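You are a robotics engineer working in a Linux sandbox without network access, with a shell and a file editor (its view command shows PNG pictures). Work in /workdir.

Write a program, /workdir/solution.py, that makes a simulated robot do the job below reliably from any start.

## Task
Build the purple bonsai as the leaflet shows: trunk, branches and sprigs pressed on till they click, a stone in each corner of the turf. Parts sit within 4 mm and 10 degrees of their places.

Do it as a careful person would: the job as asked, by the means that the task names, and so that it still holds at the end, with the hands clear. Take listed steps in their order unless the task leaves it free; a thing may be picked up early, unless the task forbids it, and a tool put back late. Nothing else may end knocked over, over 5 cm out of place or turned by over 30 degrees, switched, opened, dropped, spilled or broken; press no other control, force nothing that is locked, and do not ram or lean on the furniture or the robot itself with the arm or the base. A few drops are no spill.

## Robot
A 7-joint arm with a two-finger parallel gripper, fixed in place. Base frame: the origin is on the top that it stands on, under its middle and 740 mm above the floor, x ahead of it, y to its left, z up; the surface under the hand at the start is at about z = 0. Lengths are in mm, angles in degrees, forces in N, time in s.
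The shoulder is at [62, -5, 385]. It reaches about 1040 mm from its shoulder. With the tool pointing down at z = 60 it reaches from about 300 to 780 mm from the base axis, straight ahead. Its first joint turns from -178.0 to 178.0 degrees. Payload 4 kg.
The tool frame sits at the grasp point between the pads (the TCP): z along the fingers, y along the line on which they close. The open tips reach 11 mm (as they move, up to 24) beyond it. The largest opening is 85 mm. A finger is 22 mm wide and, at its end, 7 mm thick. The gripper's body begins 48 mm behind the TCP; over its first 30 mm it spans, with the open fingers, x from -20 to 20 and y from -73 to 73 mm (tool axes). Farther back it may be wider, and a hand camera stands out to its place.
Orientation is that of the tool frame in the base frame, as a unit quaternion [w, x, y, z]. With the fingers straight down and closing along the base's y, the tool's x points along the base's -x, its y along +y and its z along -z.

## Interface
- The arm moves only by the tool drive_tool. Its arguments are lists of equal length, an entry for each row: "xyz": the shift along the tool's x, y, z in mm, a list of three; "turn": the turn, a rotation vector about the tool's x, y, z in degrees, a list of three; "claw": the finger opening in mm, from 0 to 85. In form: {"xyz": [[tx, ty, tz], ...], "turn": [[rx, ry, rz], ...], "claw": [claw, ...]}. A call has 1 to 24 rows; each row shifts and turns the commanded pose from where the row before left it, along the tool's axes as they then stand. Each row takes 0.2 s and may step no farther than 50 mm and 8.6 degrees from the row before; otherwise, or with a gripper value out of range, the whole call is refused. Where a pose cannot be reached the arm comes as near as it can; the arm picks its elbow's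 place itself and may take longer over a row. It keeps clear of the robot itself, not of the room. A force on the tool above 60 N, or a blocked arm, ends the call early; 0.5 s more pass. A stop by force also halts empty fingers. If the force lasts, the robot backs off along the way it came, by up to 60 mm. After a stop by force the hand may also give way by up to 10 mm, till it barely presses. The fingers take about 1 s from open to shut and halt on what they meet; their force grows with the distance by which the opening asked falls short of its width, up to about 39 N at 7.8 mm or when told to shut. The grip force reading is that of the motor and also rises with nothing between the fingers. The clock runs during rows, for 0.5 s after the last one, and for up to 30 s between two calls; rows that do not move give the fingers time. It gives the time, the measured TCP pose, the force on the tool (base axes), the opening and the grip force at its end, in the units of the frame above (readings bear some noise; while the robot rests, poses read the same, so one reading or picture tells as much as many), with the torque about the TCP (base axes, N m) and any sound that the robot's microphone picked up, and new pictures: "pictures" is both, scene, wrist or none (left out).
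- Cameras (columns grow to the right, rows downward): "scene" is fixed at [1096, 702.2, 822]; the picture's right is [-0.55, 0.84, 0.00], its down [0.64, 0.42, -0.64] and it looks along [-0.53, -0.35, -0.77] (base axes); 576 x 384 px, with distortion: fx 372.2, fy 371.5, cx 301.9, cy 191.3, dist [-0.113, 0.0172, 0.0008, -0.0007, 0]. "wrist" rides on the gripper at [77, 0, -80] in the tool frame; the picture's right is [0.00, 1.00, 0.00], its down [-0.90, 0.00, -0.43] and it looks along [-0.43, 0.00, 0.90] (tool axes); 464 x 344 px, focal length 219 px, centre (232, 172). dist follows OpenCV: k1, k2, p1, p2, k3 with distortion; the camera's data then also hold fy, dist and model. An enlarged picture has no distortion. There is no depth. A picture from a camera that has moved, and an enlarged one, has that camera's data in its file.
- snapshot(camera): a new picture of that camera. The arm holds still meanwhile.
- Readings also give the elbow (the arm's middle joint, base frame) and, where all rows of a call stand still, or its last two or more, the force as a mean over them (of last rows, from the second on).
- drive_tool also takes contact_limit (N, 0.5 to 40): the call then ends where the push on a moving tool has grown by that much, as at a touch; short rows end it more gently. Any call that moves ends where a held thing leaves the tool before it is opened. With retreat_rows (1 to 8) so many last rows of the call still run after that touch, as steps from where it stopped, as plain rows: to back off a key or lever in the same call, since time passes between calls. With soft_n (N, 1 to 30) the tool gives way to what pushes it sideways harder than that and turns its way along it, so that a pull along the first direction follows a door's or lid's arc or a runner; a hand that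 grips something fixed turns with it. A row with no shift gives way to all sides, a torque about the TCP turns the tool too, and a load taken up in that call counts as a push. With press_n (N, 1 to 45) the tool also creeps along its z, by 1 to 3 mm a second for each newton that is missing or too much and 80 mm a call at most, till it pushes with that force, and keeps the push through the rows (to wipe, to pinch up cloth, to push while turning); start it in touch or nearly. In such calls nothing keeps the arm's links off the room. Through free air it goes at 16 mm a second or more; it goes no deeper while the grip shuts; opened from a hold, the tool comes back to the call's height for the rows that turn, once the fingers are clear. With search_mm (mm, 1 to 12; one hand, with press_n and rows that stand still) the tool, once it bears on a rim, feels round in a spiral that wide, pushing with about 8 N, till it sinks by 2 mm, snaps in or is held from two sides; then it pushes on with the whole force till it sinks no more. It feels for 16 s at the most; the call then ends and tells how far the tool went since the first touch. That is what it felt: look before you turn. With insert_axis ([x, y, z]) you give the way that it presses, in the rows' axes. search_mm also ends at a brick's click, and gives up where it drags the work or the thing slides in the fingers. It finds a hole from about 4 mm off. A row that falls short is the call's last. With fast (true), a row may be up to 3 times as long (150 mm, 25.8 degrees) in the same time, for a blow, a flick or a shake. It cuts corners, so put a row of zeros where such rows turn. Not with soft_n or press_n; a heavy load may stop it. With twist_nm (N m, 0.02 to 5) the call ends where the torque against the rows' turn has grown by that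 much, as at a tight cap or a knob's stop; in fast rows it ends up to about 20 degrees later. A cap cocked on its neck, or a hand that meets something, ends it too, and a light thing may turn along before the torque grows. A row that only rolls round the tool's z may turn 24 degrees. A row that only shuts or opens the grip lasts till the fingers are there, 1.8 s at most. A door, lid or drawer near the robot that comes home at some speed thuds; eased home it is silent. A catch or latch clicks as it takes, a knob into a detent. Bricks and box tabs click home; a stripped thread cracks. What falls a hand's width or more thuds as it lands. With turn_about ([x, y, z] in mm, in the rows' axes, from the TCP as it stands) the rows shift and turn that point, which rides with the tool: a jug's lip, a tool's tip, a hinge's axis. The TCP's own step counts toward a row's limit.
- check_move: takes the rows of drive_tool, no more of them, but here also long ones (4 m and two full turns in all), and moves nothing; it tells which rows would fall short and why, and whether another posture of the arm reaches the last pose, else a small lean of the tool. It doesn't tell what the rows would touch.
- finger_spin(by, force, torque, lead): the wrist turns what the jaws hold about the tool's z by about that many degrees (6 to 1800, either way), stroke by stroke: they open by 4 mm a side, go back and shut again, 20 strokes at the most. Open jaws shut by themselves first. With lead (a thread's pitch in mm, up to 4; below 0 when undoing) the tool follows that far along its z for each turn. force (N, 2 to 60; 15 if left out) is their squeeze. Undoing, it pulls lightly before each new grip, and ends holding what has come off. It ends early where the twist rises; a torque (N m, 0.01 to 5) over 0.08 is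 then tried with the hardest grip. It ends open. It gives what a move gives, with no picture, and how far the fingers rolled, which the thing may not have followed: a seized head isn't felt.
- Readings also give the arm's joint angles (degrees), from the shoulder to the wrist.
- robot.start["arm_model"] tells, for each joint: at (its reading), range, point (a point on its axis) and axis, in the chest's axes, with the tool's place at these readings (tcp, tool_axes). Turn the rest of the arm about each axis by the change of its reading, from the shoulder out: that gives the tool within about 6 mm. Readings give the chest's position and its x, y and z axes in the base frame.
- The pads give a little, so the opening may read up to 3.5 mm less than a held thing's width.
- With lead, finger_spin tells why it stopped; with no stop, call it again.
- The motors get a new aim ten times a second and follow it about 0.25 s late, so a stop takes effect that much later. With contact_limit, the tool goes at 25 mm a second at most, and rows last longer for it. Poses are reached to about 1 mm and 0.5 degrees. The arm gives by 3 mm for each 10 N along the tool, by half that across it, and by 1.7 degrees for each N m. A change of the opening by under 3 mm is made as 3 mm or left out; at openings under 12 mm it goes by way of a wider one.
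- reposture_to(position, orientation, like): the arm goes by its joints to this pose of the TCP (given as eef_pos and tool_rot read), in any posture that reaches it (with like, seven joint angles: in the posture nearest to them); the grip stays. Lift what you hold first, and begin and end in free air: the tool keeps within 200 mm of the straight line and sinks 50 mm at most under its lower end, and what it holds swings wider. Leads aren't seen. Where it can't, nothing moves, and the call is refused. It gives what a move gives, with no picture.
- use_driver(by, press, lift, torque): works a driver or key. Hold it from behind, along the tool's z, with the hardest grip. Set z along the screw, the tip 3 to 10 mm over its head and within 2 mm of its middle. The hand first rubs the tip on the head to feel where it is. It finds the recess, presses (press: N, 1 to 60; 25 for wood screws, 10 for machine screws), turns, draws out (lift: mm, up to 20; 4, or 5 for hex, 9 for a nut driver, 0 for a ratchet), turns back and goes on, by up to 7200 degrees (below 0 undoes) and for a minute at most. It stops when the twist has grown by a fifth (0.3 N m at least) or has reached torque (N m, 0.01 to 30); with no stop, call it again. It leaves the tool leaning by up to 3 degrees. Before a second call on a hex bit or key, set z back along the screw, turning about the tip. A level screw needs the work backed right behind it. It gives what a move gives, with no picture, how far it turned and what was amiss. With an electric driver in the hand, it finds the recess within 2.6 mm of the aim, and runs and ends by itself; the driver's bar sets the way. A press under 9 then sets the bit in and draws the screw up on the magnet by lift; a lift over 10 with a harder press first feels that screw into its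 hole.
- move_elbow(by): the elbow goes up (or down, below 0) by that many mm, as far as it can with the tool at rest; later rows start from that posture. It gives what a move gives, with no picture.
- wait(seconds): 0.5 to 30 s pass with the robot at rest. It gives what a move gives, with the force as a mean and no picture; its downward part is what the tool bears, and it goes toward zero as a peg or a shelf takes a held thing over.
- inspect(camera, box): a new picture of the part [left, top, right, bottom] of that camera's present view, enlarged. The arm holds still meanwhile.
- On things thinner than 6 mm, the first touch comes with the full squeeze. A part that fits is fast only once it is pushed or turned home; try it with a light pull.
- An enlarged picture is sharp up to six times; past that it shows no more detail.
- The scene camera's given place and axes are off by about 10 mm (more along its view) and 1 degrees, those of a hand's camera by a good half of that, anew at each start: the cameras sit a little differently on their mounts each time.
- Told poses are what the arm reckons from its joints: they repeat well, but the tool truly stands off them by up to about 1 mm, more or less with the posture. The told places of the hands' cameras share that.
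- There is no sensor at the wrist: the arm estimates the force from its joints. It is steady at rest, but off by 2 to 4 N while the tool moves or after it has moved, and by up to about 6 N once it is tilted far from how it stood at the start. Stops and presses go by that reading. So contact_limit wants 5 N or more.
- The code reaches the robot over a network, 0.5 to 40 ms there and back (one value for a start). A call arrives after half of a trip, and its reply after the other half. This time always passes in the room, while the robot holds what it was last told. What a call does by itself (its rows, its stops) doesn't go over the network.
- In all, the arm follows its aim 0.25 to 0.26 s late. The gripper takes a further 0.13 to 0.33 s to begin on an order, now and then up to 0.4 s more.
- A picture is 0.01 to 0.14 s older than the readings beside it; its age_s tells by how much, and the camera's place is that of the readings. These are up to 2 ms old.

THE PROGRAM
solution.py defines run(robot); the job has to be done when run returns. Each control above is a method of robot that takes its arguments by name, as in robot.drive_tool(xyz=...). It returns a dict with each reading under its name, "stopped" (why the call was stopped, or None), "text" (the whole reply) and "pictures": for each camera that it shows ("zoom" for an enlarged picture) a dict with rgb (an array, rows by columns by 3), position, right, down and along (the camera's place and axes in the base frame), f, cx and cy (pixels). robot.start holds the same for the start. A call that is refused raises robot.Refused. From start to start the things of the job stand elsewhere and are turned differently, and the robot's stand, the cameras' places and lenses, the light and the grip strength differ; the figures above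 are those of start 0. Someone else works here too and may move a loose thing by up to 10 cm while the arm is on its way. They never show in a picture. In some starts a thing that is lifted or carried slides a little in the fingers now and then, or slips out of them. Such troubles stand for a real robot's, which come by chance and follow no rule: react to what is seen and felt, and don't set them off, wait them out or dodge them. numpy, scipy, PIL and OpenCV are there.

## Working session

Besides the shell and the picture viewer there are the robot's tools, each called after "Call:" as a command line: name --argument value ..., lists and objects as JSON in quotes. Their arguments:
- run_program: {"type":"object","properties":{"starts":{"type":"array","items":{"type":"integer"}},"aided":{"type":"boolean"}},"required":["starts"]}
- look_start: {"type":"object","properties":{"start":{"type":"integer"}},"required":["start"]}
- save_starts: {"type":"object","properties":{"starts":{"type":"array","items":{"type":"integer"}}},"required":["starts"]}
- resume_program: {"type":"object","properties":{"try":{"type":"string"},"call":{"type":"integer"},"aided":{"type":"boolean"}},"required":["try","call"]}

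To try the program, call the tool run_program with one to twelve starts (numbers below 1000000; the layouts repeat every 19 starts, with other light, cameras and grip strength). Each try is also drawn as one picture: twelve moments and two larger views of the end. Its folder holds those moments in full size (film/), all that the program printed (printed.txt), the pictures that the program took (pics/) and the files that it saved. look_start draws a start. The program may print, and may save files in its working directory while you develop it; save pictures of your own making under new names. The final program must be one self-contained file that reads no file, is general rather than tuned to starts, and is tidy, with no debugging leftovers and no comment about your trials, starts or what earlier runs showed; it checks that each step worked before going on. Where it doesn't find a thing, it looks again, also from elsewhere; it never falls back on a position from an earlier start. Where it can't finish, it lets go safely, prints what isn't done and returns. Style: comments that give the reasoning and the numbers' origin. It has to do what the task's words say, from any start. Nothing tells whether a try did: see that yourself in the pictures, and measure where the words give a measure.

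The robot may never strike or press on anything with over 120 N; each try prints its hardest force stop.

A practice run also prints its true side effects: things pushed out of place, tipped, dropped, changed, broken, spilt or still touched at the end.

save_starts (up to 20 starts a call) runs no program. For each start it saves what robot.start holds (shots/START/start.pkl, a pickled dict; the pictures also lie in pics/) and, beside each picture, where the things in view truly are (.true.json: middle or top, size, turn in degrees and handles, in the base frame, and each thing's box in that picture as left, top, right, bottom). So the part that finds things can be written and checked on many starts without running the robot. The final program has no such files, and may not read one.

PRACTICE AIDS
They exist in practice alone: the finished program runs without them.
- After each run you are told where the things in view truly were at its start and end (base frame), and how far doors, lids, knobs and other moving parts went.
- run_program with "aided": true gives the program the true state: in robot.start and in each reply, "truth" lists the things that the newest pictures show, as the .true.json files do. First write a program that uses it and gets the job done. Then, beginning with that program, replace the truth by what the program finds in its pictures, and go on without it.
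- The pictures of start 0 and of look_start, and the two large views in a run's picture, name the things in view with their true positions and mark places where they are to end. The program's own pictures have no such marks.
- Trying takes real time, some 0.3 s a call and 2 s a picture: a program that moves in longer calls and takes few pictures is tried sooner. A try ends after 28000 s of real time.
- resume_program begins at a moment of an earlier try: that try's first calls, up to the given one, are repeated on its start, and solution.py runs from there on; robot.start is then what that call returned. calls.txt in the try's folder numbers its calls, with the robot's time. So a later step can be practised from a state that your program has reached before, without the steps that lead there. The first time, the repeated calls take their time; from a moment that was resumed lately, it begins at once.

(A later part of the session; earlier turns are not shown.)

```bash
cd /workdir && cat src/85_hold.py
```

```text
# ---------------------------------------------------------------- taking, holding and laying down

EASE = 5  # how much wider than a part the fingers open to leave it


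class Step:
    """One part's place on the planter or on its mate, and how far the peg or pin there goes into it."""

    def __init__(self, name, kind, place, depth=0.0, mate=None):
        self.name, self.kind, self.place, self.depth, self.mate = name, kind, place, depth, mate
        self.measured = None  # where the part is seen to sit: the pegs leave it about 3 degrees of play
        self.fast = kind is STONE  # whether it needs no more pressing
        # The ways to leave it there: a sprig is round, and the rim may keep the fingers from setting a stone quite down.
        self.ways = level_poses([0, 0, 0], 15 if kind is SPRIG else 360)
        if kind is STONE:
            self.ways = pose(np.outer(np.arange(9), UP))

    @property
    def seat(self):
        """The part's pose in the planter's frame."""
        if self.measured is not None:
            return self.measured
        return self.place if self.mate is None else self.mate.seat @ self.place


def leaflet_steps():
    """In the leaflet's order. Within one of its pictures the lower pins come first, while the hand has room there."""
    trunk = Step("trunk", TRUNK, TRUNK_SEAT, 17.4)
    branches = {colour: Step(BRANCHES[colour].name, BRANCHES[colour], pose(top, rot(azimuth * UP)), PEG_LENGTH, trunk)
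                for colour, (top, azimuth) in STUBS.items()}
    steps = [*(Step(f"stone {k + 1}", STONE, place) for k, place in enumerate(STONE_PLACES)), trunk, *branches.values()]
    for mates in ((trunk, branches["blue"]), [branches["red"]], [branches["yellow"]]):
        sprigs = [Step(f"sprig {k + 1} on the {mate.name}", SPRIG, pose(pin), PIN_LENGTH, mate)
                  for mate in mates for k, pin in enumerate(mate.kind.pins)]
        steps += sorted(sprigs, key=lambda step: step.seat[2, 3])
    return steps


class Handler(Bench):
    def rate(self, poses, grips, obstacles, spare, least=1.2, way=UP):
        """Costs and postures (poses x grips) of the hand at a part that stands at one of these poses."""
        tools = np.reshape(poses, (-1, 1, 4, 4)) @ grips["tool"]
        widths = np.broadcast_to(grips["width"], tools.shape[:2])
        cost, q = rate_grips(self.kin, obstacles, tools.reshape(-1, 4, 4), widths.ravel(), spare, self.arm.joints, least, way)
        return cost.reshape(tools.shape[:2]), q.reshape(*tools.shape[:2], 7)

    def seat_costs(self, step, without):
        """For each firm grip, the cost of putting the part in its place with it."""
        grips, stone = step.kind.grips, step.kind is STONE
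        seat = self.planter.pose @ step.seat @ (step.ways[-1] if stone else np.eye(4))
        cost = self.rate(seat, grips, self.obstacles(without), EASE)[0][0]
        if step.kind is SPRIG:  # grips that differ only by a turn about the stem serve alike
            family = np.unique(grips["tool"][:, 2].round(2) + 0.0, axis=0, return_inverse=True)[1].ravel()
            cost = np.array([cost[family == k].min() for k in range(family.max() + 1)])[family]
        return cost + grips["cost"]

    def way_out(self, part):
        """The direction in which to lift a part: straight up, unless something overhangs it."""
        ways, obstacles = np.vstack([UP, *(heading(np.arange(0, 360, 45.0), e) for e in (60, 35))]), self.obstacles(part)
        room = np.min([obstacles.load_gap(shifted(part.pose, far * ways), part.kind.balls) for far in (12, 25, LIFT)], 0)
        return UP if part.on_peg else ways[np.argmin(short_of(room, 4) - ways[:, 2])]

    def pick_costs(self, part, grips):
        """Grips like those that have failed on the part cost more."""
        cost, q = self.rate(part.pose, grips, self.obstacles(part), part.kind.spare, 0 if part.kind is STONE else 1.2, self.way_out(part))
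        cost[0] += part.on_peg * np.maximum(off_axis(grips["tool"]) - 10, 0) / 4  # pinched far from its socket, it tends to jam
        for tool in part.tried:
            cost[0] += 4 * (norm(grips["tool"][:, :3, 3] - tool[:3, 3]) < 12) * (angle_between(grips["tool"][:, :3, 1], tool[:3, 1]) < 20)
        return cost[0], q[0]

    def spread_out(self, kind, rests, obstacles, count=5, propped=False):
        """These ways for a part to lie, turned every way on the places of the bare table that have the most room
        round them and are in easy reach, and what each costs for being near the table's edge. A branch may also be
        propped up all round the boards."""
        places = apply(self.table, block(np.arange(-540, 541, 20), np.arange(100, 500, 20), [0]))
        room = cKDTree(obstacles.balls[obstacles.balls[:, 2] < 250, :2]).query(places[:, :2])[0]
        merit = np.minimum(room, 130) - 0.3 * np.maximum(np.abs(norm(places[:, :2] - self.kin.shoulder[:2]) - 560) - 120, 0)
        merit -= 60 * short_of(self.to_edge(places), 180)
        merit[obstacles.block_gap((places + 12 * UP)[:, None]) < 10] = -np.inf
        spots = np.array(distinct(pose(places[np.argsort(-merit)]), count, 55, 0))
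        rests = (level_poses(spots[:, :3, 3], 30)[:, None] @ rests).reshape(-1, 4, 4)
        if kind in BRANCHES.values() and propped:
            for board in self.boards:
                edge = loop_balls(rounded(*(board.kind.core[-1, :2] - 18), 1, 0), 0, 45)[:, :3]
                rests = np.vstack([rests, board.pose @ level_poses(edge, 30) @ kind.propped])
            rests = rests[self.to_edge(rests[:, :3, 3]) > 70]
        rests = rests[obstacles.load_gap(shifted(rests, 9 * UP), kind.balls) > 6]
        return rests, 5 * short_of(self.to_edge(apply(rests, kind.middle)), 180)

    def locate(self, part):
        """Looks at a part from two sides, or more if its outline is not clear, and farther round if it is not there."""
        DEV["tag"] = "locate"  # DEV
        kind, views, new = part.kind, [], None
        for elevations in ((88, 70, 55, 42), (88, 70, 55, 42), (55, 42, 30), (70, 55, 42)):
            self.vantage(part.middle, 230, views, elevations, steep=kind is STONE and not views)
            views.append(self.arm.look(part.middle, kind.reach + 55))
            if len(views) > 1:
                found = [p for p in self.take_stock(views, part.middle, kind.reach + 40, {SPRIG, STONE, kind}) if p.kind is kind]
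                new = min(found, key=lambda p: norm(p.middle - part.middle), default=None) or self.confirm(part, views)
                if new is not None:
                    fit([new], new.views, (5, 3, 2, 1.2, 0.8, 0.6))
                    log("located match %.2f" % new.match, new.seen); note_truth(new)  # DEV
                    if new.match > 0.45 and new.seen > 15:
                        break
                elif len(views) > 2:
                    break
        if new is None:
            self.loose = [other for other in self.loose if other is not part]
            self.search(part.middle, kind.reach + 115)
            raise Trouble(f"the {kind.name} is not where it was")
        new.tried = part.tried if norm(new.middle - part.middle) < 6 else []
        new.failures = part.failures
        return new

    def confirm(self, part, views):
        """The finders expect things to lie on something level. One that sits askew on the tree is only fitted anew."""
        part.views = self.screened(views, pot=False)
        fit([part], part.views, (6, 4, 3, 2, 1.2, 0.8))
        if part.match > 0.4 and part.seen > 15 or part.kind is SPRIG and presence(part, part.views) > 0.5:
            self.loose += [] if part in self.loose else [part]
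            return part

    def search(self, middle, radius):
        DEV["tag"] = "search"  # DEV
        self.take_stock(self.look_round(middle, 350, radius + 15, 3), middle, radius, ALL_KINDS)

    def plan_detour(self, part, seat_cost):
        """The ways to take a part and lay it down so that it can be taken better: grips, costs, postures,
        and the rests with their onward costs."""
        kind, obstacles = part.kind, self.obstacles(part)
        # A sprig is round, so once it is held it counts as pinched along its y.
        finals = some_best(np.where((kind is not SPRIG) | (np.abs(kind.grips["tool"][:, 1, 1]) > 0.99), seat_cost, np.inf), 80)
        grips = {key: np.concatenate([kind.grips[key], column]) for key, column in loose_grips(self.kin, obstacles, part).items()}
        cost, q = self.pick_costs(part, grips)
        cost += grips["cost"]
        picks = some_best(cost, 60)
        if not len(picks) or not len(finals):
            raise Trouble(f"the {kind.name} is out of reach")
        grips, cost, q = subset(grips, picks), cost[picks], q[picks]
        held = dict(grips, tool=pose(axes=axis_turns(UP, (kind is SPRIG) * (90 - azimuth_of(grips["tool"][:, :3, 1])))) @ grips["tool"])
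        for spots in (6, 35):
            rests, risk = self.spread_out(kind, kind.rests, obstacles, spots, part.failures < 4)
            total = self.rate(rests, held, obstacles, EASE)[0] + cost
            useful = some_best(total.min(1) + risk, 300)
            rests, total = rests[useful], total[useful]
            lying = pose(rests[:, :3, 3], frame_zy(rests[:, :3, 2], np.cross(UP, rests[:, :3, 2]))) if kind is SPRIG else rests
            onward = (self.rate(lying, subset(kind.grips, finals), obstacles, kind.spare)[0] + seat_cost[finals]).min(1)
            # A poor rest may still lead to a better one, the more likely the nearer it is.
            onward = np.minimum(onward, 20 + norm(rests[:, :3, 3] - self.kin.shoulder) / 100) + risk[useful]
            total = (total + onward[:, None]).min(0, initial=np.inf)
            if total.min() < 16:
                break
        DEV["held"] = held  # DEV
        return grips, total, q, rests, onward

    def choose(self, step):
        """The loose part that is easiest to bring to this step's place, and what each grip costs there."""
        kind = step.kind
        parts = [part for part in self.loose if part.kind is kind]
        if not parts:
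            self.stale = True
            raise Trouble(f"no {kind.name} is to be found")
        parts = [part for part in parts if self.in_planter(part.middle) and part.failures < 3][:1] or parts  # those are in the way
        seat_cost = self.seat_costs(step, parts[0] if len(parts) == 1 else None)
        costs = [self.pick_costs(part, kind.grips)[0] for part in parts]
        ranks = [min((cost + seat_cost).min(), cost.min() + 20, 60) + 4 * part.failures for cost, part in zip(costs, parts)]
        log("ranks", np.array(ranks))  # DEV
        return parts[np.argmin(ranks)], seat_cost

    def fetch(self, step):
        """Takes a part for this step, if need be by way of laying it down otherwise. Returns when it is held ready."""
        kind = step.kind
        for _ in range(4):
            part, seat_cost = self.choose(step)
            part = self.locate(part)
            part.failures += 1  # this counts against it for as long as it is not in its place
            cost, q = self.pick_costs(part, kind.grips)
            log("pick", np.isfinite(cost).sum(), "seat", np.isfinite(seat_cost).sum(), "both", np.isfinite(cost + seat_cost).sum(), "best %.1f" % (cost + seat_cost).min())  # DEV
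            direct = cost + seat_cost
            if direct.min() > 9:
                grips, detour, detour_q, rests, onward = self.plan_detour(part, seat_cost)
                log("detour %.1f" % detour.min(initial=99), len(detour), len(rests))  # DEV
                if detour.min(initial=np.inf) + 3 < direct.min():
                    self.pick(part, grips, detour, detour_q)
                    self.lay_down(rests, onward)
                    continue
            return self.pick(part, kind.grips, direct, q)
        raise Trouble(f"the {kind.name} does not come to lie in a useful way")

    def grasp(self, part, grips, cost, q):
        """Shuts the fingers on a loose part with the cheapest grip that the arm can get to."""
        arm, kind = self.arm, part.kind
        for k in np.argsort(cost)[:8]:
            if np.isfinite(cost[k]):
                arm.grip(grips["width"][k] + kind.spare)
                if self.travel(q[k], part.pose @ grips["tool"][k] @ pose([0, 0, -BACK_OFF]), self.obstacles()):
                    break
        else:
            raise Trouble(f"the {kind.name} is out of reach")
        grip, width = grips["tool"][k], grips["width"][k]
        part.tried = part.tried + [grip]
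        log("grip", k, "cost %.1f" % cost[k], "width", width, "z in part", grip[:3, 2], "at", grip[:3, 3], "z", (part.pose @ grip)[:3, 2])  # DEV
        DEV["tag"] = "before"  # DEV
        view = self.screened([arm.look(part.middle, kind.reach + 12)], pot=part.middle[2] < TURF)
        before = part.pose  # DEV
        if presence(part, view) < 0.3:
            raise Trouble(f"the {kind.name} has been moved")
        fit([part], part.views + view, (5, 3, 2, 1.2, 0.8, 0.6))
        log("sharpened %.1f %.1f" % gap(before, part.pose), "match %.2f" % part.match, part.seen); note_truth(part)  # DEV
        at = part.pose @ grip
        at = shifted(at, max(2.0 - apply(at, hand_corners(width))[:, 2].min(), 0) * UP)
        arm.glide(at @ pose([0, 0, -38]), 15)
        if not arm.line(at, 5, contact_limit=7) or gap(arm.tool, at)[0] < 2.5:
            arm.grip(0)
            arm.rest()
            # The pads read up to 3.5 mm under a part's width, limbs are knotty, a crown gives and a stone may turn.
            if max(width - (14 if kind in (SPRIG, STONE) else 7), 3) < arm.opening < width + 7:
                self.loose.remove(part)
                self.held = Part(kind, inv(arm.tool) @ part.pose, hold_play(kind))
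                self.held.held, self.held.width, self.held.failures = True, self.width_held(kind), part.failures
                return
        arm.grip(width + kind.spare)
        arm.line(arm.aim @ pose([0, 0, -BACK_OFF]), 12)
        raise Trouble(f"the fingers did not get round the {kind.name}")

    def width_held(self, kind):
        """In steps of 3 mm, so that the few shapes of the hand can be kept. A crown springs back to 42 mm."""
        return max(3 * np.ceil(self.arm.opening / 3), 42 * (kind is SPRIG and self.arm.opening > 20))

    def pick(self, part, grips, cost, q):
        arm = self.arm
        self.grasp(part, grips, cost, q)
        at = arm.aim
        if part.on_peg and off_axis(inv(self.held.pose)) > 14:  # rocked about its socket, it does not jam and take the board along
            for heights in np.arange(0, 16, 0.4).reshape(2, -1):
                arm.drive([nudged(at, np.r_[h * UP, 2.5 * heading(110 * h)], apply(part.pose, [0, 0, 6])) for h in heights])
        try:
            if arm.line(shifted(at, LIFT * self.way_out(part)), 5, contact_limit=25) and self.holding():
                raise Trouble(f"the {part.kind.name} does not come free")
            self.measure_held()
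        except Trouble:
            if self.holding():  # what is badly held is not carried about
                arm.line(at, 3, contact_limit=8)
                self.loose.append(part)
                self.let_go()
            raise

    def holding(self):
        """Fingers that are told to shut end at 0 if nothing is between them."""
        self.arm.rest()
        return self.held is not None and self.arm.opening > 2.5

    def measure_held(self):
        """Finds out how the part sits in the fingers now."""
        arm, held = self.arm, self.held
        if not self.holding():
            raise Trouble(f"the {held.kind.name} has slipped out of the fingers")
        DEV["tag"] = "held"  # DEV
        view = arm.look(apply(arm.tool, held.middle), held.kind.reach + 12)
        before = held.pose  # DEV
        found = find_in_hand(held, view, arm.opening)
        held.width = self.width_held(held.kind)
        log("in hand", (held.pose - before)[:3, 3], rotvec(held.pose[:3, :3] @ before[:3, :3].T), "match %.2f" % held.match, held.seen); note_truth(held, arm.tool)  # DEV
        if not found:
            raise Trouble(f"the {held.kind.name} is not to be made out in the fingers")

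    def bring(self, goals, extra=0.0, watched=False):
        """Carries the held part over the best of these goals, and returns that. If it is to be watched there, the
        robot had better not stand in the scene camera's way."""
        held, obstacles = self.held, self.obstacles()
        tools = goals @ inv(held.pose)
        cost, q = rate_grips(self.kin, obstacles, tools, np.full(len(tools), held.width), EASE, self.arm.joints, -2)
        cost += extra
        if watched:
            sight = Obstacles(obstacles.blocks[:1], chain_balls([(*goals[0, :3, 3], 0), (*self.arm.scene.pose[:3, 3], 0)], 10))
            cost += 4 * np.minimum(short_of(np.minimum(sight.hand_gap(tools, held.width), sight.arm_gap(self.kin, np.nan_to_num(q))), 12), 1)
        log("bring", np.sort(cost)[:4], np.argmin(cost))  # DEV
        for k in np.argsort(cost)[:6]:
            if np.isfinite(cost[k]) and self.travel(q[k], shifted(tools[k], LIFT * UP), obstacles):
                return goals[k]
        raise Trouble(f"no way to carry the {held.kind.name} there")

    def let_go(self):
        arm = self.arm
        arm.grip((self.held.width if self.held.kind is SPRIG else arm.opening) + EASE)
        self.held = None
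        arm.line(arm.aim @ pose([0, 0, -BACK_OFF]), 10)

    def lay_down(self, rests=(), onward=()):
        """Lays the held part down in one of these poses. Failing that, it is set down as it hangs in the fingers."""
        arm, held, kind = self.arm, self.held, self.held.kind
        hanging = pose(axes=arm.tool[:3, :3] @ held.pose[:3, :3])
        balls = placed_balls(hanging, kind.balls)
        hanging = shifted(hanging, -np.r_[apply(hanging, kind.middle)[:2], np.min(balls[:, 2] - balls[:, 3])])
        (steady, risk), (askew, more_risk) = (self.spread_out(kind, some, self.obstacles()) for some in (kind.rests, hanging[None]))
        rest = self.bring(np.array([*rests, *steady, *askew]), np.r_[onward, 40 + risk, 46 + more_risk])
        at = rest @ inv(held.pose)
        for _ in range(3):  # the force reading jumps as the arm sets off, and may stop it in mid air
            if not arm.line(shifted(at, -2 * UP), 3, contact_limit=6) or (arm.tool - at)[2, 3] < 3 or not self.holding():
                break
        if not self.holding():
            raise Trouble(f"the {kind.name} has slipped out of the fingers")
        log("laid down at", (arm.tool - at)[:3, 3], rest[:3, 3], rest[:3, 2], "tilt %.0f" % angle_between(rest[:3, 2], UP))  # DEV
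        self.loose.append(Part(kind, arm.tool @ held.pose))
        self.loose[-1].failures = held.failures
        self.let_go()

    def recover(self):
        """After a mishap: lays down what is still held, or looks for what has dropped."""
        if self.holding():
            self.arm.line(shifted(self.arm.tool, 25 * UP), 4, contact_limit=15)  # it may still be on a peg
            self.lay_down()
        elif self.held is not None:
            fallen, self.held = apply(self.arm.tool, self.held.middle), None
            self.arm.grip(30)
            self.search(fallen * [1, 1, 0] + 25 * UP, 200)


def off_axis(tools):
    """How far from the socket's axis grips (in the part's frame) pinch it."""
    return norm(apply(tools, [0, 0, 15])[..., :2])


def subset(grips, rows):
    return {key: column[rows] for key, column in grips.items()}


def some_best(cost, count):
    """Indices of finite costs: the best, and an even spread of the rest for variety."""
    order = np.argsort(cost)[:np.isfinite(cost).sum()]
    rest = order[count // 2:]
    return np.r_[order[:count // 2], rest[::max(2 * len(rest) // count, 1)]].astype(int)
```

```bash
cd /workdir && cat src/50_plan.py src/80_bench.py
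```

```text
# ---------------------------------------------------------------- keeping clear and planning

class Trouble(Exception):
    """A step did not work as planned."""


def faces(corners):
    """The planes (outward normal, offset) of a convex block."""
    return np.unique(ConvexHull(corners).equations.round(4), axis=0).astype(np.float32)


# The robot's own stand, measured in pictures: the plate, the foot under it, the pole and the arm's column.
STAND_BLOCKS = [faces(block((-97, 123), (-135, 220), (50, 104))), faces(drum(0, 0, -10, 60, 115, count=8)),
                faces(drum(-55, 175, 100, 1500, 45, count=8))]
STAND_BALLS = loop_balls([(-89, -127, 96), (115, -127, 96), (115, 212, 96), (-89, 212, 96)], 8, 16)
COLUMN = faces(drum(60, 0, 100, 440, 62, count=8))


class Obstacles:
    """What the robot has to keep clear of: convex blocks and balls. Gaps are told up to FAR."""

    FAR = 40.0

    def __init__(self, blocks, balls):
        self.blocks, self.balls = blocks, balls
        self.tree = cKDTree(self.balls[:, :3])

    def block_gap(self, points, radii=0.0, blocks=None):
        """The least gap of each group of balls (groups x balls x 3) to the blocks."""
        points = points.astype(np.float32)
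        gaps = np.full(len(points), self.FAR)
        middle = points.mean(1)
        size = norm(points - middle[:, None]).max(1) + np.max(radii)
        for planes in blocks or self.blocks + [COLUMN]:
            near = (middle @ planes[:, :3].T + planes[:, 3]).max(1) < size + self.FAR
            outside = np.full(points[near].shape[:2], -np.inf, np.float32)
            for plane in planes:
                np.maximum(outside, points[near] @ plane[:3] + plane[3], outside)
            gaps[near] = np.minimum(gaps[near], (outside - radii).min(1))
        return gaps

    def ball_gap(self, points, radii):
        distance, nearest = self.tree.query(points, 3, distance_upper_bound=self.FAR + np.max(radii) + 10)
        return np.minimum(((distance - np.r_[self.balls[:, 3], 0][nearest]).min(-1) - radii).min(1), self.FAR)

    def hand_gap(self, tools, opening, most=FAR):
        near = self.balls[cKDTree(tools[:, :3, 3] - 110 * tools[:, :3, 2]).query(self.balls[:, :3])[0] < 170 + most]
        return np.minimum(self.block_gap(apply(tools, hand_corners(opening))), gap_to_balls(tools, opening, near, most=most))

    def load_gap(self, tools, load):
        points = apply(tools, load[:, :3])
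        return np.minimum(self.block_gap(points, load[:, 3]), self.ball_gap(points, load[:, 3]))

    def arm_gap(self, kin, q):
        """The links, about 95 mm thick, as rows of balls."""
        tools, points, _ = kin.chain(q)
        shoulder, elbow, wrist, flange = points[:, 1], points[:, 3], points[:, 5], tools[:, :3, 3] - 255 * tools[:, :3, 2]
        upper = shoulder[:, None] + np.linspace(0.4, 1, 5)[:, None] * (elbow - shoulder)[:, None]
        fore = np.concatenate([elbow[:, None] + np.linspace(0.15, 1, 6)[:, None] * (wrist - elbow)[:, None], flange[:, None]], 1)
        return np.minimum.reduce([self.block_gap(upper, 55, self.blocks), self.block_gap(fore, 52), self.ball_gap(fore, 52)])


JOINT_WEIGHT = np.array([1.0, 1.0, 0.6, 0.8, 0.5, 0.6, 0.25])  # about how far each joint swings the hand
SWIVELS = (0, -25, 25, -55, 55)


def short_of(value, wish):
    """0 where a value is as good as wished, rising to 1 as it falls to nothing."""
    return np.clip(1 - value / wish, 0, None)


def best_postures(kin, obstacles, stations, near):
    """For tool poses that follow each other on short straight ways (stations x ways x 4 x 4): the cost of each way
    (inf where the arm cannot go it) and the best posture at its first station."""
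    q = np.stack([kin.postures(station, SWIVELS) for station in stations])
    slack = kin.slack(q).min(0)
    fine = (slack > 3) & (np.abs(q - q[0]).max((0, 3)) < 50)
    cost = np.full(fine.shape, np.inf)
    if fine.any():
        ways = q[:, fine]
        gap_left = np.min([obstacles.arm_gap(kin, postures) for postures in ways[:2]], 0)
        # A straight wrist or elbow makes small moves of the tool into large ones of the joints.
        bent = short_of(np.abs(ways[..., 5]).min(0), 25) + short_of(ways[..., 3].min(0), 25)
        cost[fine] = np.where(gap_left > 4, 2 * short_of(slack[fine], 15) + 2 * short_of(gap_left, 30) + 2 * bent
                              + np.abs(ways[0] - near) @ JOINT_WEIGHT / 300, np.inf)
    cost += np.tile(np.abs(SWIVELS), 2) / 120
    best = cost.argmin(1)
    rows = np.arange(len(best))
    return cost[rows, best], q[0, rows, best]


BACK_OFF, LIFT = 70.0, 40.0  # the open hand comes and goes along its fingers; the full hand goes up and down


def rate_grips(kin, obstacles, tools, widths, spare, near, least=1.2, way=UP):
    """The cost of taking or leaving a thing with the hand at each of these poses, and the postures there."""
    clear = np.full(len(tools), 8.0)
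    for width in np.unique(widths):
        for back, up, opening in ([(0, 0, width), (0, 0, width + spare)] + [(b, 0, width + spare) for b in (20, 45, BACK_OFF)]
                                  + [(0, u, width) for u in (15, LIFT)]):
            rows = np.nonzero((widths == width) & (clear > least))[0]
            moved = shifted(tools[rows] @ pose([0, 0, -back]), up * way)
            over_table = apply(moved, hand_corners(opening))[..., 2].min(1, initial=99) > least
            clear[rows[~over_table]] = least
            if over_table.any():
                rows = rows[over_table]
                clear[rows] = np.minimum(clear[rows], obstacles.hand_gap(moved[over_table], opening, 8) - 0.04 * (back + up))
    cost, q = np.full(len(tools), np.inf), np.zeros((len(tools), 7))
    rows = clear > least
    if rows.any():
        at = tools[rows]
        cost[rows], q[rows] = best_postures(kin, obstacles, [at, at @ pose([0, 0, -BACK_OFF]), shifted(at, LIFT * way)], near)
    return cost + 4 * short_of(clear, 7) ** 2, q


def loose_grips(kin, obstacles, part, count=1500):
    """Random pinches on a part's holds, among those that the arm can reach and that keep the hand off the table.
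    Near the end of its reach few will do, and only fingers that point away from the shoulder."""
    way = part.middle - kin.shoulder
    far = np.clip((norm(way) - 800) / 200, 0, 1)
    random, kind, many = np.random.default_rng(part.failures), part.kind, int((20 + 50 * far) * count)
    holds = kind.holds[random.integers(len(kind.holds), size=many)]
    widths = 2 * holds[:, 3]
    fingers = heading(azimuth_of(way) + random.uniform(-1, 1, many) * (180 - 135 * far), -np.degrees(np.arcsin(random.uniform(0.15, 1, many))))
    axes = frame_zy(fingers, np.cross(UP, fingers) + 1e-6) @ axis_turns(UP, random.normal(0, 25, many) + random.choice((0, 180), many))
    upright = fingers[:, 2] < -0.9
    axes[upright] = axes[upright] @ axis_turns(UP, random.uniform(0, 360, upright.sum()))
    depth = random.uniform(3.5, 10, many)  # of the pad past the hold's middle
    tools = pose(apply(part.pose, holds[:, :3]), axes) @ pose(np.column_stack([random.uniform(-5, 5, many), 0 * depth, depth - tip_depth(widths)]))
    rows = np.nonzero((kin.slack(kin.postures(tools, (0, -40, 40))) > 3).any(1))[0][:4 * count]
    for width in np.unique(widths):
        some = rows[widths[rows] == width]
        rows = np.setdiff1d(rows, some[obstacles.block_gap(apply(tools[some], hand_corners(width + kind.spare))) < 1])
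    rows = rows[:count]
    weight_arm = norm(holds[rows, :3] - kind.middle) / 60  # far from its middle a part hangs askew
    return kind.pinches(inv(part.pose) @ tools[rows], widths[rows], 1.5 + weight_arm + short_of(depth[rows], 7))


def find_route(kin, obstacles, start, goal, opening, load=None, allowed=None):
    """Postures to go through, joint by joint, or None. Tries the shortest ways through a cloud of raised postures
    and checks only those. `allowed` says where the tool may be."""

    def gaps(q):
        tools = kin.forward(q)
        found = np.minimum(obstacles.hand_gap(tools, opening, 25), obstacles.arm_gap(kin, q))
        found = found if load is None else np.minimum(found, obstacles.load_gap(tools, load))
        return (found if allowed is None else np.where(allowed(tools[:, :3, 3]), found, -1)), tools[:, :3, 3]

    end_gaps, ends = gaps(np.array([start, goal]))

    def free(q):
        """20 mm to spare, except near an end that is itself closer than that to something."""
        found, places = gaps(q)
        return found > np.minimum(20, (end_gaps - 1.5 + 0.12 * norm(places[:, None] - ends)).min(1))

    def way_is_free(a, b):
        steps = int(np.abs(b - a) @ JOINT_WEIGHT / 1.8) + 3
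        return free(np.linspace(a, b, steps)).all()

    if way_is_free(start, goal):
        return [goal]
    random = np.random.default_rng(0)
    for count, scatter in ((50, 10), (200, 30)):
        share = np.r_[np.zeros(count // 4), np.ones(count // 4), random.random(count // 2)]
        cloud = start + share[:, None] * (goal - start)
        cloud += random.normal(0, scatter, cloud.shape) * (0.15 + 4 * share * (1 - share))[:, None]
        tools = kin.forward(cloud) @ pose(np.outer(random.uniform(0, 80, len(cloud)), -UP))
        cloud = kin.refine(shifted(tools, np.outer(random.uniform(0, 10 * scatter + 130, len(cloud)), UP)), cloud, 4)[0]
        nodes = np.vstack([start, goal, cloud[free(cloud) & (kin.slack(cloud) > 4)]])
        length = norm((nodes[:, None] - nodes) * JOINT_WEIGHT) + 12
        length[0, 1] = length[1, 0] = 0  # no link
        known = set()
        for _ in range(3 * count):
            before = dijkstra(length, indices=1, return_predecessors=True)[1]
            if before[0] < 0:
                break
            route = [0]
            while route[-1] != 1:
                route.append(before[route[-1]])
            for a, b in zip(route, route[1:]):
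                if (a, b) not in known and not way_is_free(nodes[a], nodes[b]):
                    length[a, b] = length[b, a] = 0
                    break
                known.add((a, b))
            else:
                return list(nodes[route[1:]])
    return None


# ---------------------------------------------------------------- the work bench: what is where, and moving over it

SPRIG_COUNT, PART_COUNT = 10, 18
BLACK_KINDS = (TRUNK, *BRANCHES.values())
ALL_KINDS = (SPRIG, STONE, *BLACK_KINDS)
LEAFLET = Shape([("white", sheet((-210.4, 210.4), (5, 306)))])
STAND_SCREEN = screen_of([block((-97, 123), (-135, 220), (50, 104)), drum(60, 0, 100, 440, 55, count=8), drum(-55, 175, 100, 600, 35, count=8)])
POT = np.vstack([rounded(117, 72, 14, RIM + 1), rounded(117, 72, 14, 56), rounded(102, 57, 14, 0)])


class Bench:
    def __init__(self, robot):
        self.arm = Arm(robot)
        self.kin = self.arm.kin
        self.planter = self.table = self.leaflet = self.held = None
        self.boards, self.loose = [], []
        self.built = []  # the steps that are done
        self.surveyed, self.stale, self.counted = False, False, 0

    def tree(self):
        return [Part(step.kind, self.planter.pose @ step.seat) for step in self.built]

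    def obstacles(self, without=None):
        """Till all things are found, the lowest 130 mm over the table count as taken, and the leaflet as larger."""
        doubt = 3 if self.surveyed else 35
        tent = np.vstack([sheet((-212 - doubt, 212 + doubt), (0, 308 + doubt)) - doubt * EY, block((-212, 212), (0, 260), [0])])
        rims = [chain_balls([(*a, 3), (*b, 3)], 8) for a, b in ((tent[0], tent[1]), (tent[1], tent[3]), (tent[3], tent[2]))]
        walls = [[0, -1, 0, TABLE_DEPTH - 45], [-1, 0, 0, TABLE_HALF + 250]]  # the bamboo wall's rails; the side wall
        things = [thing for thing in (self.planter, *self.boards, *self.loose, *self.tree()) if thing is not without]
        blocks = [np.float32([[0, 0, 1, 0 if self.surveyed else -130]]), faces(apply(self.leaflet, tent)), *STAND_BLOCKS,
                  *(np.float32([wall] @ inv(self.table)) for wall in walls),
                  *(faces(apply(thing.pose, thing.kind.core)) for thing in things if thing.kind.core is not None)]
        balls = np.vstack([STAND_BALLS, placed_balls(self.leaflet, np.vstack(rims))] + [thing.balls for thing in things])
        if without is not None and without.on_peg:  # the peg inside it is in nobody's way
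            balls = balls[norm(balls[:, :3] - apply(without.pose, [0, 0, 6])) > 13]
        return Obstacles(blocks, balls)

    def to_edge(self, points):
        """How far points are inside the table's edges."""
        x, y, _ = np.moveaxis(apply(inv(self.table), points), -1, 0)
        return np.minimum(TABLE_HALF - np.abs(x), np.minimum(y, TABLE_DEPTH - y))

    def in_planter(self, points, margin=0):
        return np.all(np.abs(apply(inv(self.planter.pose), points)[..., :2]) - margin < [110, 65], -1)

    def travel(self, q, tool, obstacles):
        """To a tool pose, in a posture near q. What is carried keeps off the table's edges, in case it should slip."""
        q, miss = self.kin.refine(tool, q)
        ends = np.array([self.arm.tool[:3, 3], tool[:3, 3]])

        def allowed(places):
            margin = np.minimum(120, (self.to_edge(ends) - 25 + 0.15 * norm((places[:, None] - ends)[..., :2])).min(1))
            return (self.to_edge(places) > margin) | (self.held is None)

        load = self.held.balls if self.held else None
        route = find_route(self.kin, obstacles, self.arm.joints, q, round(self.arm.opening), load, allowed) if miss < 2 else None
        log("route", None if route is None else len(route), "miss %.1f" % miss, q.round())  # DEV
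        if route is not None:
            self.arm.follow(route)
        return route is not None

    def vantage(self, target, distance, unlike=(), elevations=(88, 70, 55), rolled=False, steep=False):
        """Shows the hand camera a target, from a side (or with a roll) unlike that of earlier views. The target is
        put 12 degrees above the picture's middle, away from the fingers."""
        obstacles = self.obstacles()
        sides = np.vstack([heading(np.arange(0, 360, 30.0 if e < 85 else 360), e) for e in elevations])
        sight = target + sides[:, None] * np.arange(55, distance, 12)[:, None]
        hidden = short_of(np.minimum(obstacles.ball_gap(sight, 0), obstacles.block_gap(sight)), 20) if self.surveyed else 0 * sides[:, 0]
        axes = frame_zy(-sides, EY)[:, None] @ axis_turns(UP, np.arange(0, 360, 30.0)) @ rot([-12, 0, 0])
        cameras = pose((target + distance * sides)[:, None], axes).reshape(-1, 4, 4)
        tools = cameras @ inv(self.arm.mount)
        cost, q = best_postures(self.kin, obstacles, [tools], self.arm.joints)
        cost += np.repeat(6 * hidden + 3 * steep * norm(sides[:, :2]), axes.shape[1]) + np.where(obstacles.hand_gap(tools, round(self.arm.opening)) > 25, 0, np.inf)
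        for view in unlike:
            cost += 5 * short_of(angle_between(cameras[:, :3, 3] - target, view.pose[:3, 3] - target), 42)
            cost += 3 * rolled * short_of(angle_between(cameras[:, :3, 0], view.pose[:3, 0]), 80)
        if not any(self.travel(q[k], tools[k], obstacles) for k in np.argsort(cost)[:6] if np.isfinite(cost[k])):
            if distance > 450:
                raise Trouble("no place to look from")
            self.vantage(target, distance + 90, unlike, elevations, rolled, steep)

    def look_round(self, target, distance, radius, count, elevations=(88, 70, 55), from_above=False):
        views = []
        for _ in range(count):
            self.vantage(target, distance, views, elevations, steep=from_above and not views)
            views.append(self.arm.look(target, radius).behind([self.held] if self.held else []))
        return views

    def find_room(self, view):
        planter = self.planter.pose if self.planter else find_planter([view])
        leaflet = None if planter is None else find_leaflet([view], planter)
        if leaflet is not None:
            self.planter = self.planter or Part(PLANTER, planter, play=(15, 15, 0.5, 0.05, 0.05, 5))
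            self.leaflet, self.table = leaflet, find_table([view], leaflet)
        return leaflet is not None

    def calibrate(self):
        """Finds the planter, and with it how the two cameras really sit. Returns the views."""
        arm = self.arm
        arm.glide(shifted(arm.aim, max(420 - arm.aim[2, 3], 20) * UP))  # the leaflet is 270 mm high
        if not self.find_room(arm.scene) and not self.find_room(arm.look(camera="scene")):
            raise Trouble("the planter and the leaflet are not to be seen")
        DEV["tag"] = "cal"  # DEV
        views = []
        for distance in (400, 300, 260, 330, 260, 400):
            middle = apply(self.planter.pose, [0, 0, 60])
            self.vantage(middle, distance, views, rolled=True)
            views.append(arm.look(middle, 130 if distance < 400 else 220))
            if len(views) == 1 and (found := find_planter(views)) is not None:
                self.planter.pose = found
        arm.mount = fit([self.planter], views, (20, 15, 10, 6, 4, 3, 2, 1.2, 0.8, 0.6), NOMINAL_MOUNT)
        ends = self.planter.pose @ level_poses([0, 0, 0], 180)
        self.planter.pose = ends[probe_score(ends, DISC_PROBES, views).argmax()]
        arm.mount = fit([self.planter], views, mount=arm.mount)
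        log("planter", self.planter.pose[:3, 3], azimuth_of(self.planter.pose[:3, 0]), "match", self.planter.match, probe_score(ends, DISC_PROBES, views), "mount", arm.mount[:3, 3])  # DEV
        if self.planter.match < 0.4:
            raise Trouble("the planter could not be measured")
        return views

    def screened(self, views, pot=True):
        """The views, knowing what stands in the way of the loose parts."""
        screens = [STAND_SCREEN, screen_of([sheet((-215, 215), (0, 312))], self.leaflet)] + bool(pot) * [screen_of([POT], self.planter.pose)]
        return [view.behind(screens + self.tree()) for view in views]

    def assembly(self, play, pivot=(0, 0, 0)):
        """The planter and all that is on it, as one body. Stones lie less exactly, so they only hide things."""
        solids, limbs = [(COLOURS[colour], corners) for colour, corners in PLANTER.shape.solids], []
        for step in self.built:
            shape = step.kind.shape
            solids += [("hidden" if step.kind is STONE else COLOURS[colour], apply(step.seat, corners)) for colour, corners in shape.solids]
            limbs += [placed_balls(step.seat, limb) for limb in shape.limbs]
        return Body(Shape(solids, limbs), self.planter.pose, play, pivot=pivot)

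    def follow_planter(self, views):
        """Finds the planter again, where it was or elsewhere."""
        found = find_planter(views)
        starts = [self.planter.pose, *([] if found is None else found @ level_poses([0, 0, 0], 180))]
        bodies = []
        for start in starts:
            if angle_between(start[:3, 0], self.planter.pose[:3, 0]) < 90:
                bodies.append(self.assembly((8, 8, 0.3, 0.05, 0.05, 4)))
                bodies[-1].pose = start
                fit(bodies[-1:], views, (12, 8, 5, 3, 2, 1.2, 0.8))
        log("follow planter", [(b.pose[:3, 3], b.match) for b in bodies])  # DEV
        best = max(bodies, key=lambda body: body.match)
        if best.match > 0.3:
            self.planter.pose = best.pose

    def watch_planter(self):
        """Someone may have moved the planter, or the hand may have dragged it. The scene camera tells."""
        DEV["tag"] = "watch"  # DEV
        middle, body = apply(self.planter.pose, [0, 0, 100]), self.assembly((4, 4, 0.3, 0.05, 0.05, 2))
        view = self.arm.look(middle, 170, "scene")
        fit([body], [view], (7, 5, 3, 2, 1.2, 0.8))
        log("watch", (body.pose - self.planter.pose)[:3, 3], "%.1f" % gap(body.pose, self.planter.pose)[1], "match %.2f" % body.match, body.seen)  # DEV
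        if body.seen > 40 and (body.match < 0.3 or np.any(np.greater(gap(body.pose, self.planter.pose), (4, 2)))):
            self.follow_planter([self.arm.look(middle, 300, "scene")])
            self.follow_planter(self.look_round(apply(self.planter.pose, [0, 0, 100]), 330, 160, 2))
            body, view.play = self.assembly(None), SCENE_DOUBT  # the tree shows that camera's own error better than the rim did
            fit([body], [view], (8, 5, 3, 2, 1.2, 0.8))
            self.arm.scene.pose = view.fitted if body.match > 0.45 else view.pose

    def survey(self, views=()):
        """Looks over both halves of the table with both cameras, and finds everything anew."""
        arm, halves = self.arm, []
        for x in (330, -370):
            DEV["tag"] = "near" if x > 0 else "far"  # DEV
            halves.append(self.look_round(apply(self.table, [x, 240, 20]), 420, 400, 3))
            DEV["tag"] = "scene"  # DEV
            close = arm.look(apply(self.planter.pose, [0, 0, 60]), 150, "scene")
            if not arm.scene_is_calibrated and (found := calibrate_scene(close, self.planter.pose)) is not None:
                arm.scene.pose, arm.scene_is_calibrated = found, True
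                self.find_room(arm.scene)
            halves[-1].append(arm.look(apply(self.table, [-x, 240, 20]), 300, "scene"))
        (*near, far_scene), (*far, near_scene) = halves
        if arm.scene_is_calibrated:
            far_scene.pose = arm.scene.pose
            near, far = near + [near_scene], far + [far_scene]
        if self.counted:
            self.follow_planter([*near, *far])
        leaflet = Body(LEAFLET, self.leaflet, (10, 10, 0.1, 0.1, 0.1, 2))
        fit([leaflet], [view.behind([screen_of([POT], self.planter.pose)]) for view in [*views, *near, *far]], (15, 10, 6, 4, 3, 2))
        log("leaflet match", leaflet.match, (leaflet.pose - self.leaflet)[:3, 3])  # DEV
        self.leaflet, self.surveyed = leaflet.pose, True
        boards = [find_board(kind, self.screened(some), apply(self.table, block(side * np.arange(100, 550, 20), np.arange(100, 450, 20), [0])))
                  for kind, some, side in zip(BOARDS, (near, far), (1, -1))]
        self.boards, self.loose = [board for board in boards if board], []
        self.take_stock([*views, *near, *far], apply(self.table, [0, 300, 0]), 800, ALL_KINDS)
        if self.built and sum(thing.kind is SPRIG for thing in self.loose + self.built) < SPRIG_COUNT:
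            self.search_tree()
        self.stale, self.counted = False, len(self.loose) + len(self.built)

    def search_tree(self):
        """A sprig that has dropped may be caught between the twigs."""
        DEV["tag"] = "tree"  # DEV
        views = self.look_round(apply(self.planter.pose, [0, 0, 170]), 330, 170, 3, (55, 42, 30))
        places = apply(self.planter.pose, block(np.arange(-150, 130, 7), np.arange(-80, 140, 7), np.arange(TURF + 33, 260, 33)))
        views = [view.behind(self.loose) for view in self.screened(views)]
        self.loose += [part for part in find_sprigs(views, places) if not any(norm(part.middle - other.middle) < 25 for other in self.tree())]

    def places(self, middle, radius):
        """A fine grid of points on the table, the boards and the turf, and which of them are in the planter."""
        places = around(middle * [1, 1, 0], radius, 7)
        on_leaflet, in_planter = apply(inv(self.leaflet), places), np.abs(apply(inv(self.planter.pose), places))
        inside = np.all(in_planter < [100, 55, 9], 1)
        free = inside | np.any(in_planter > [112, 67, 9], 1)
        free &= (self.to_edge(places) > -12) & (norm(places - middle * [1, 1, 0]) < radius)
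        free &= (np.abs(on_leaflet[:, 0]) > 212) | (on_leaflet[:, 1] < -5)
        for board in self.boards:
            places[np.all(np.abs(apply(inv(board.pose), places)) <= board.kind.core[-1], 1), 2] = BOARD_TOP
        places[inside, 2] = TURF
        return places[free], inside[free]

    def take_stock(self, views, middle, radius, kinds):
        """Finds the loose parts of these kinds round a point. They replace those that were thought to be there."""
        places, inside = self.places(middle, radius)
        outer, inner = self.screened(views), self.screened(views, pot=False)
        found, turf_too = [], bool(self.counted and inside.any())  # it is bare at first
        for kind, finder in ((SPRIG, find_sprigs), (STONE, find_stones)):
            if kind in kinds:
                found += finder(outer, places[~inside]) + (finder(inner, places[inside]) if turf_too else [])
        for some, level in [(outer, 0)] + [(inner, TURF)] * turf_too:  # the turf is dark and green too
            wanted = [kind for kind in BLACK_KINDS if kind in kinds and all(part.kind is not kind for part in self.built + found)]
            found += find_black_parts(wanted, some, level, lambda p: (self.to_edge(p) > -20) & (norm((p - middle)[:, :2]) < radius + 60)
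                                      & (self.in_planter(p, 40) | (level == 0))) if wanted else []
        found = [part for part in found if not any(overlap(part, other) for other in self.tree())]

        def outdated(old):
            in_sight = sum(view.probe("open", ring(old.middle, 12, 6)).min() > 0.5 for view in outer) >= 2
            return (any(new.kind is old.kind and (old.kind in BLACK_KINDS or norm(new.middle - old.middle) < 25) for new in found)
                    or old.kind in kinds and in_sight and norm((old.middle - middle)[:2]) < radius - 25)

        self.loose = [old for old in self.loose if not outdated(old)] + found
        for part in found:
            part.views = inner if part.middle[2] > TURF else outer
        log("stock", [(p.kind.name[:5], *p.middle.round().astype(int).tolist(), round(float(angle_between(p.pose[:3, 2], UP)))) for p in found], len(self.loose))  # DEV
        return found
```

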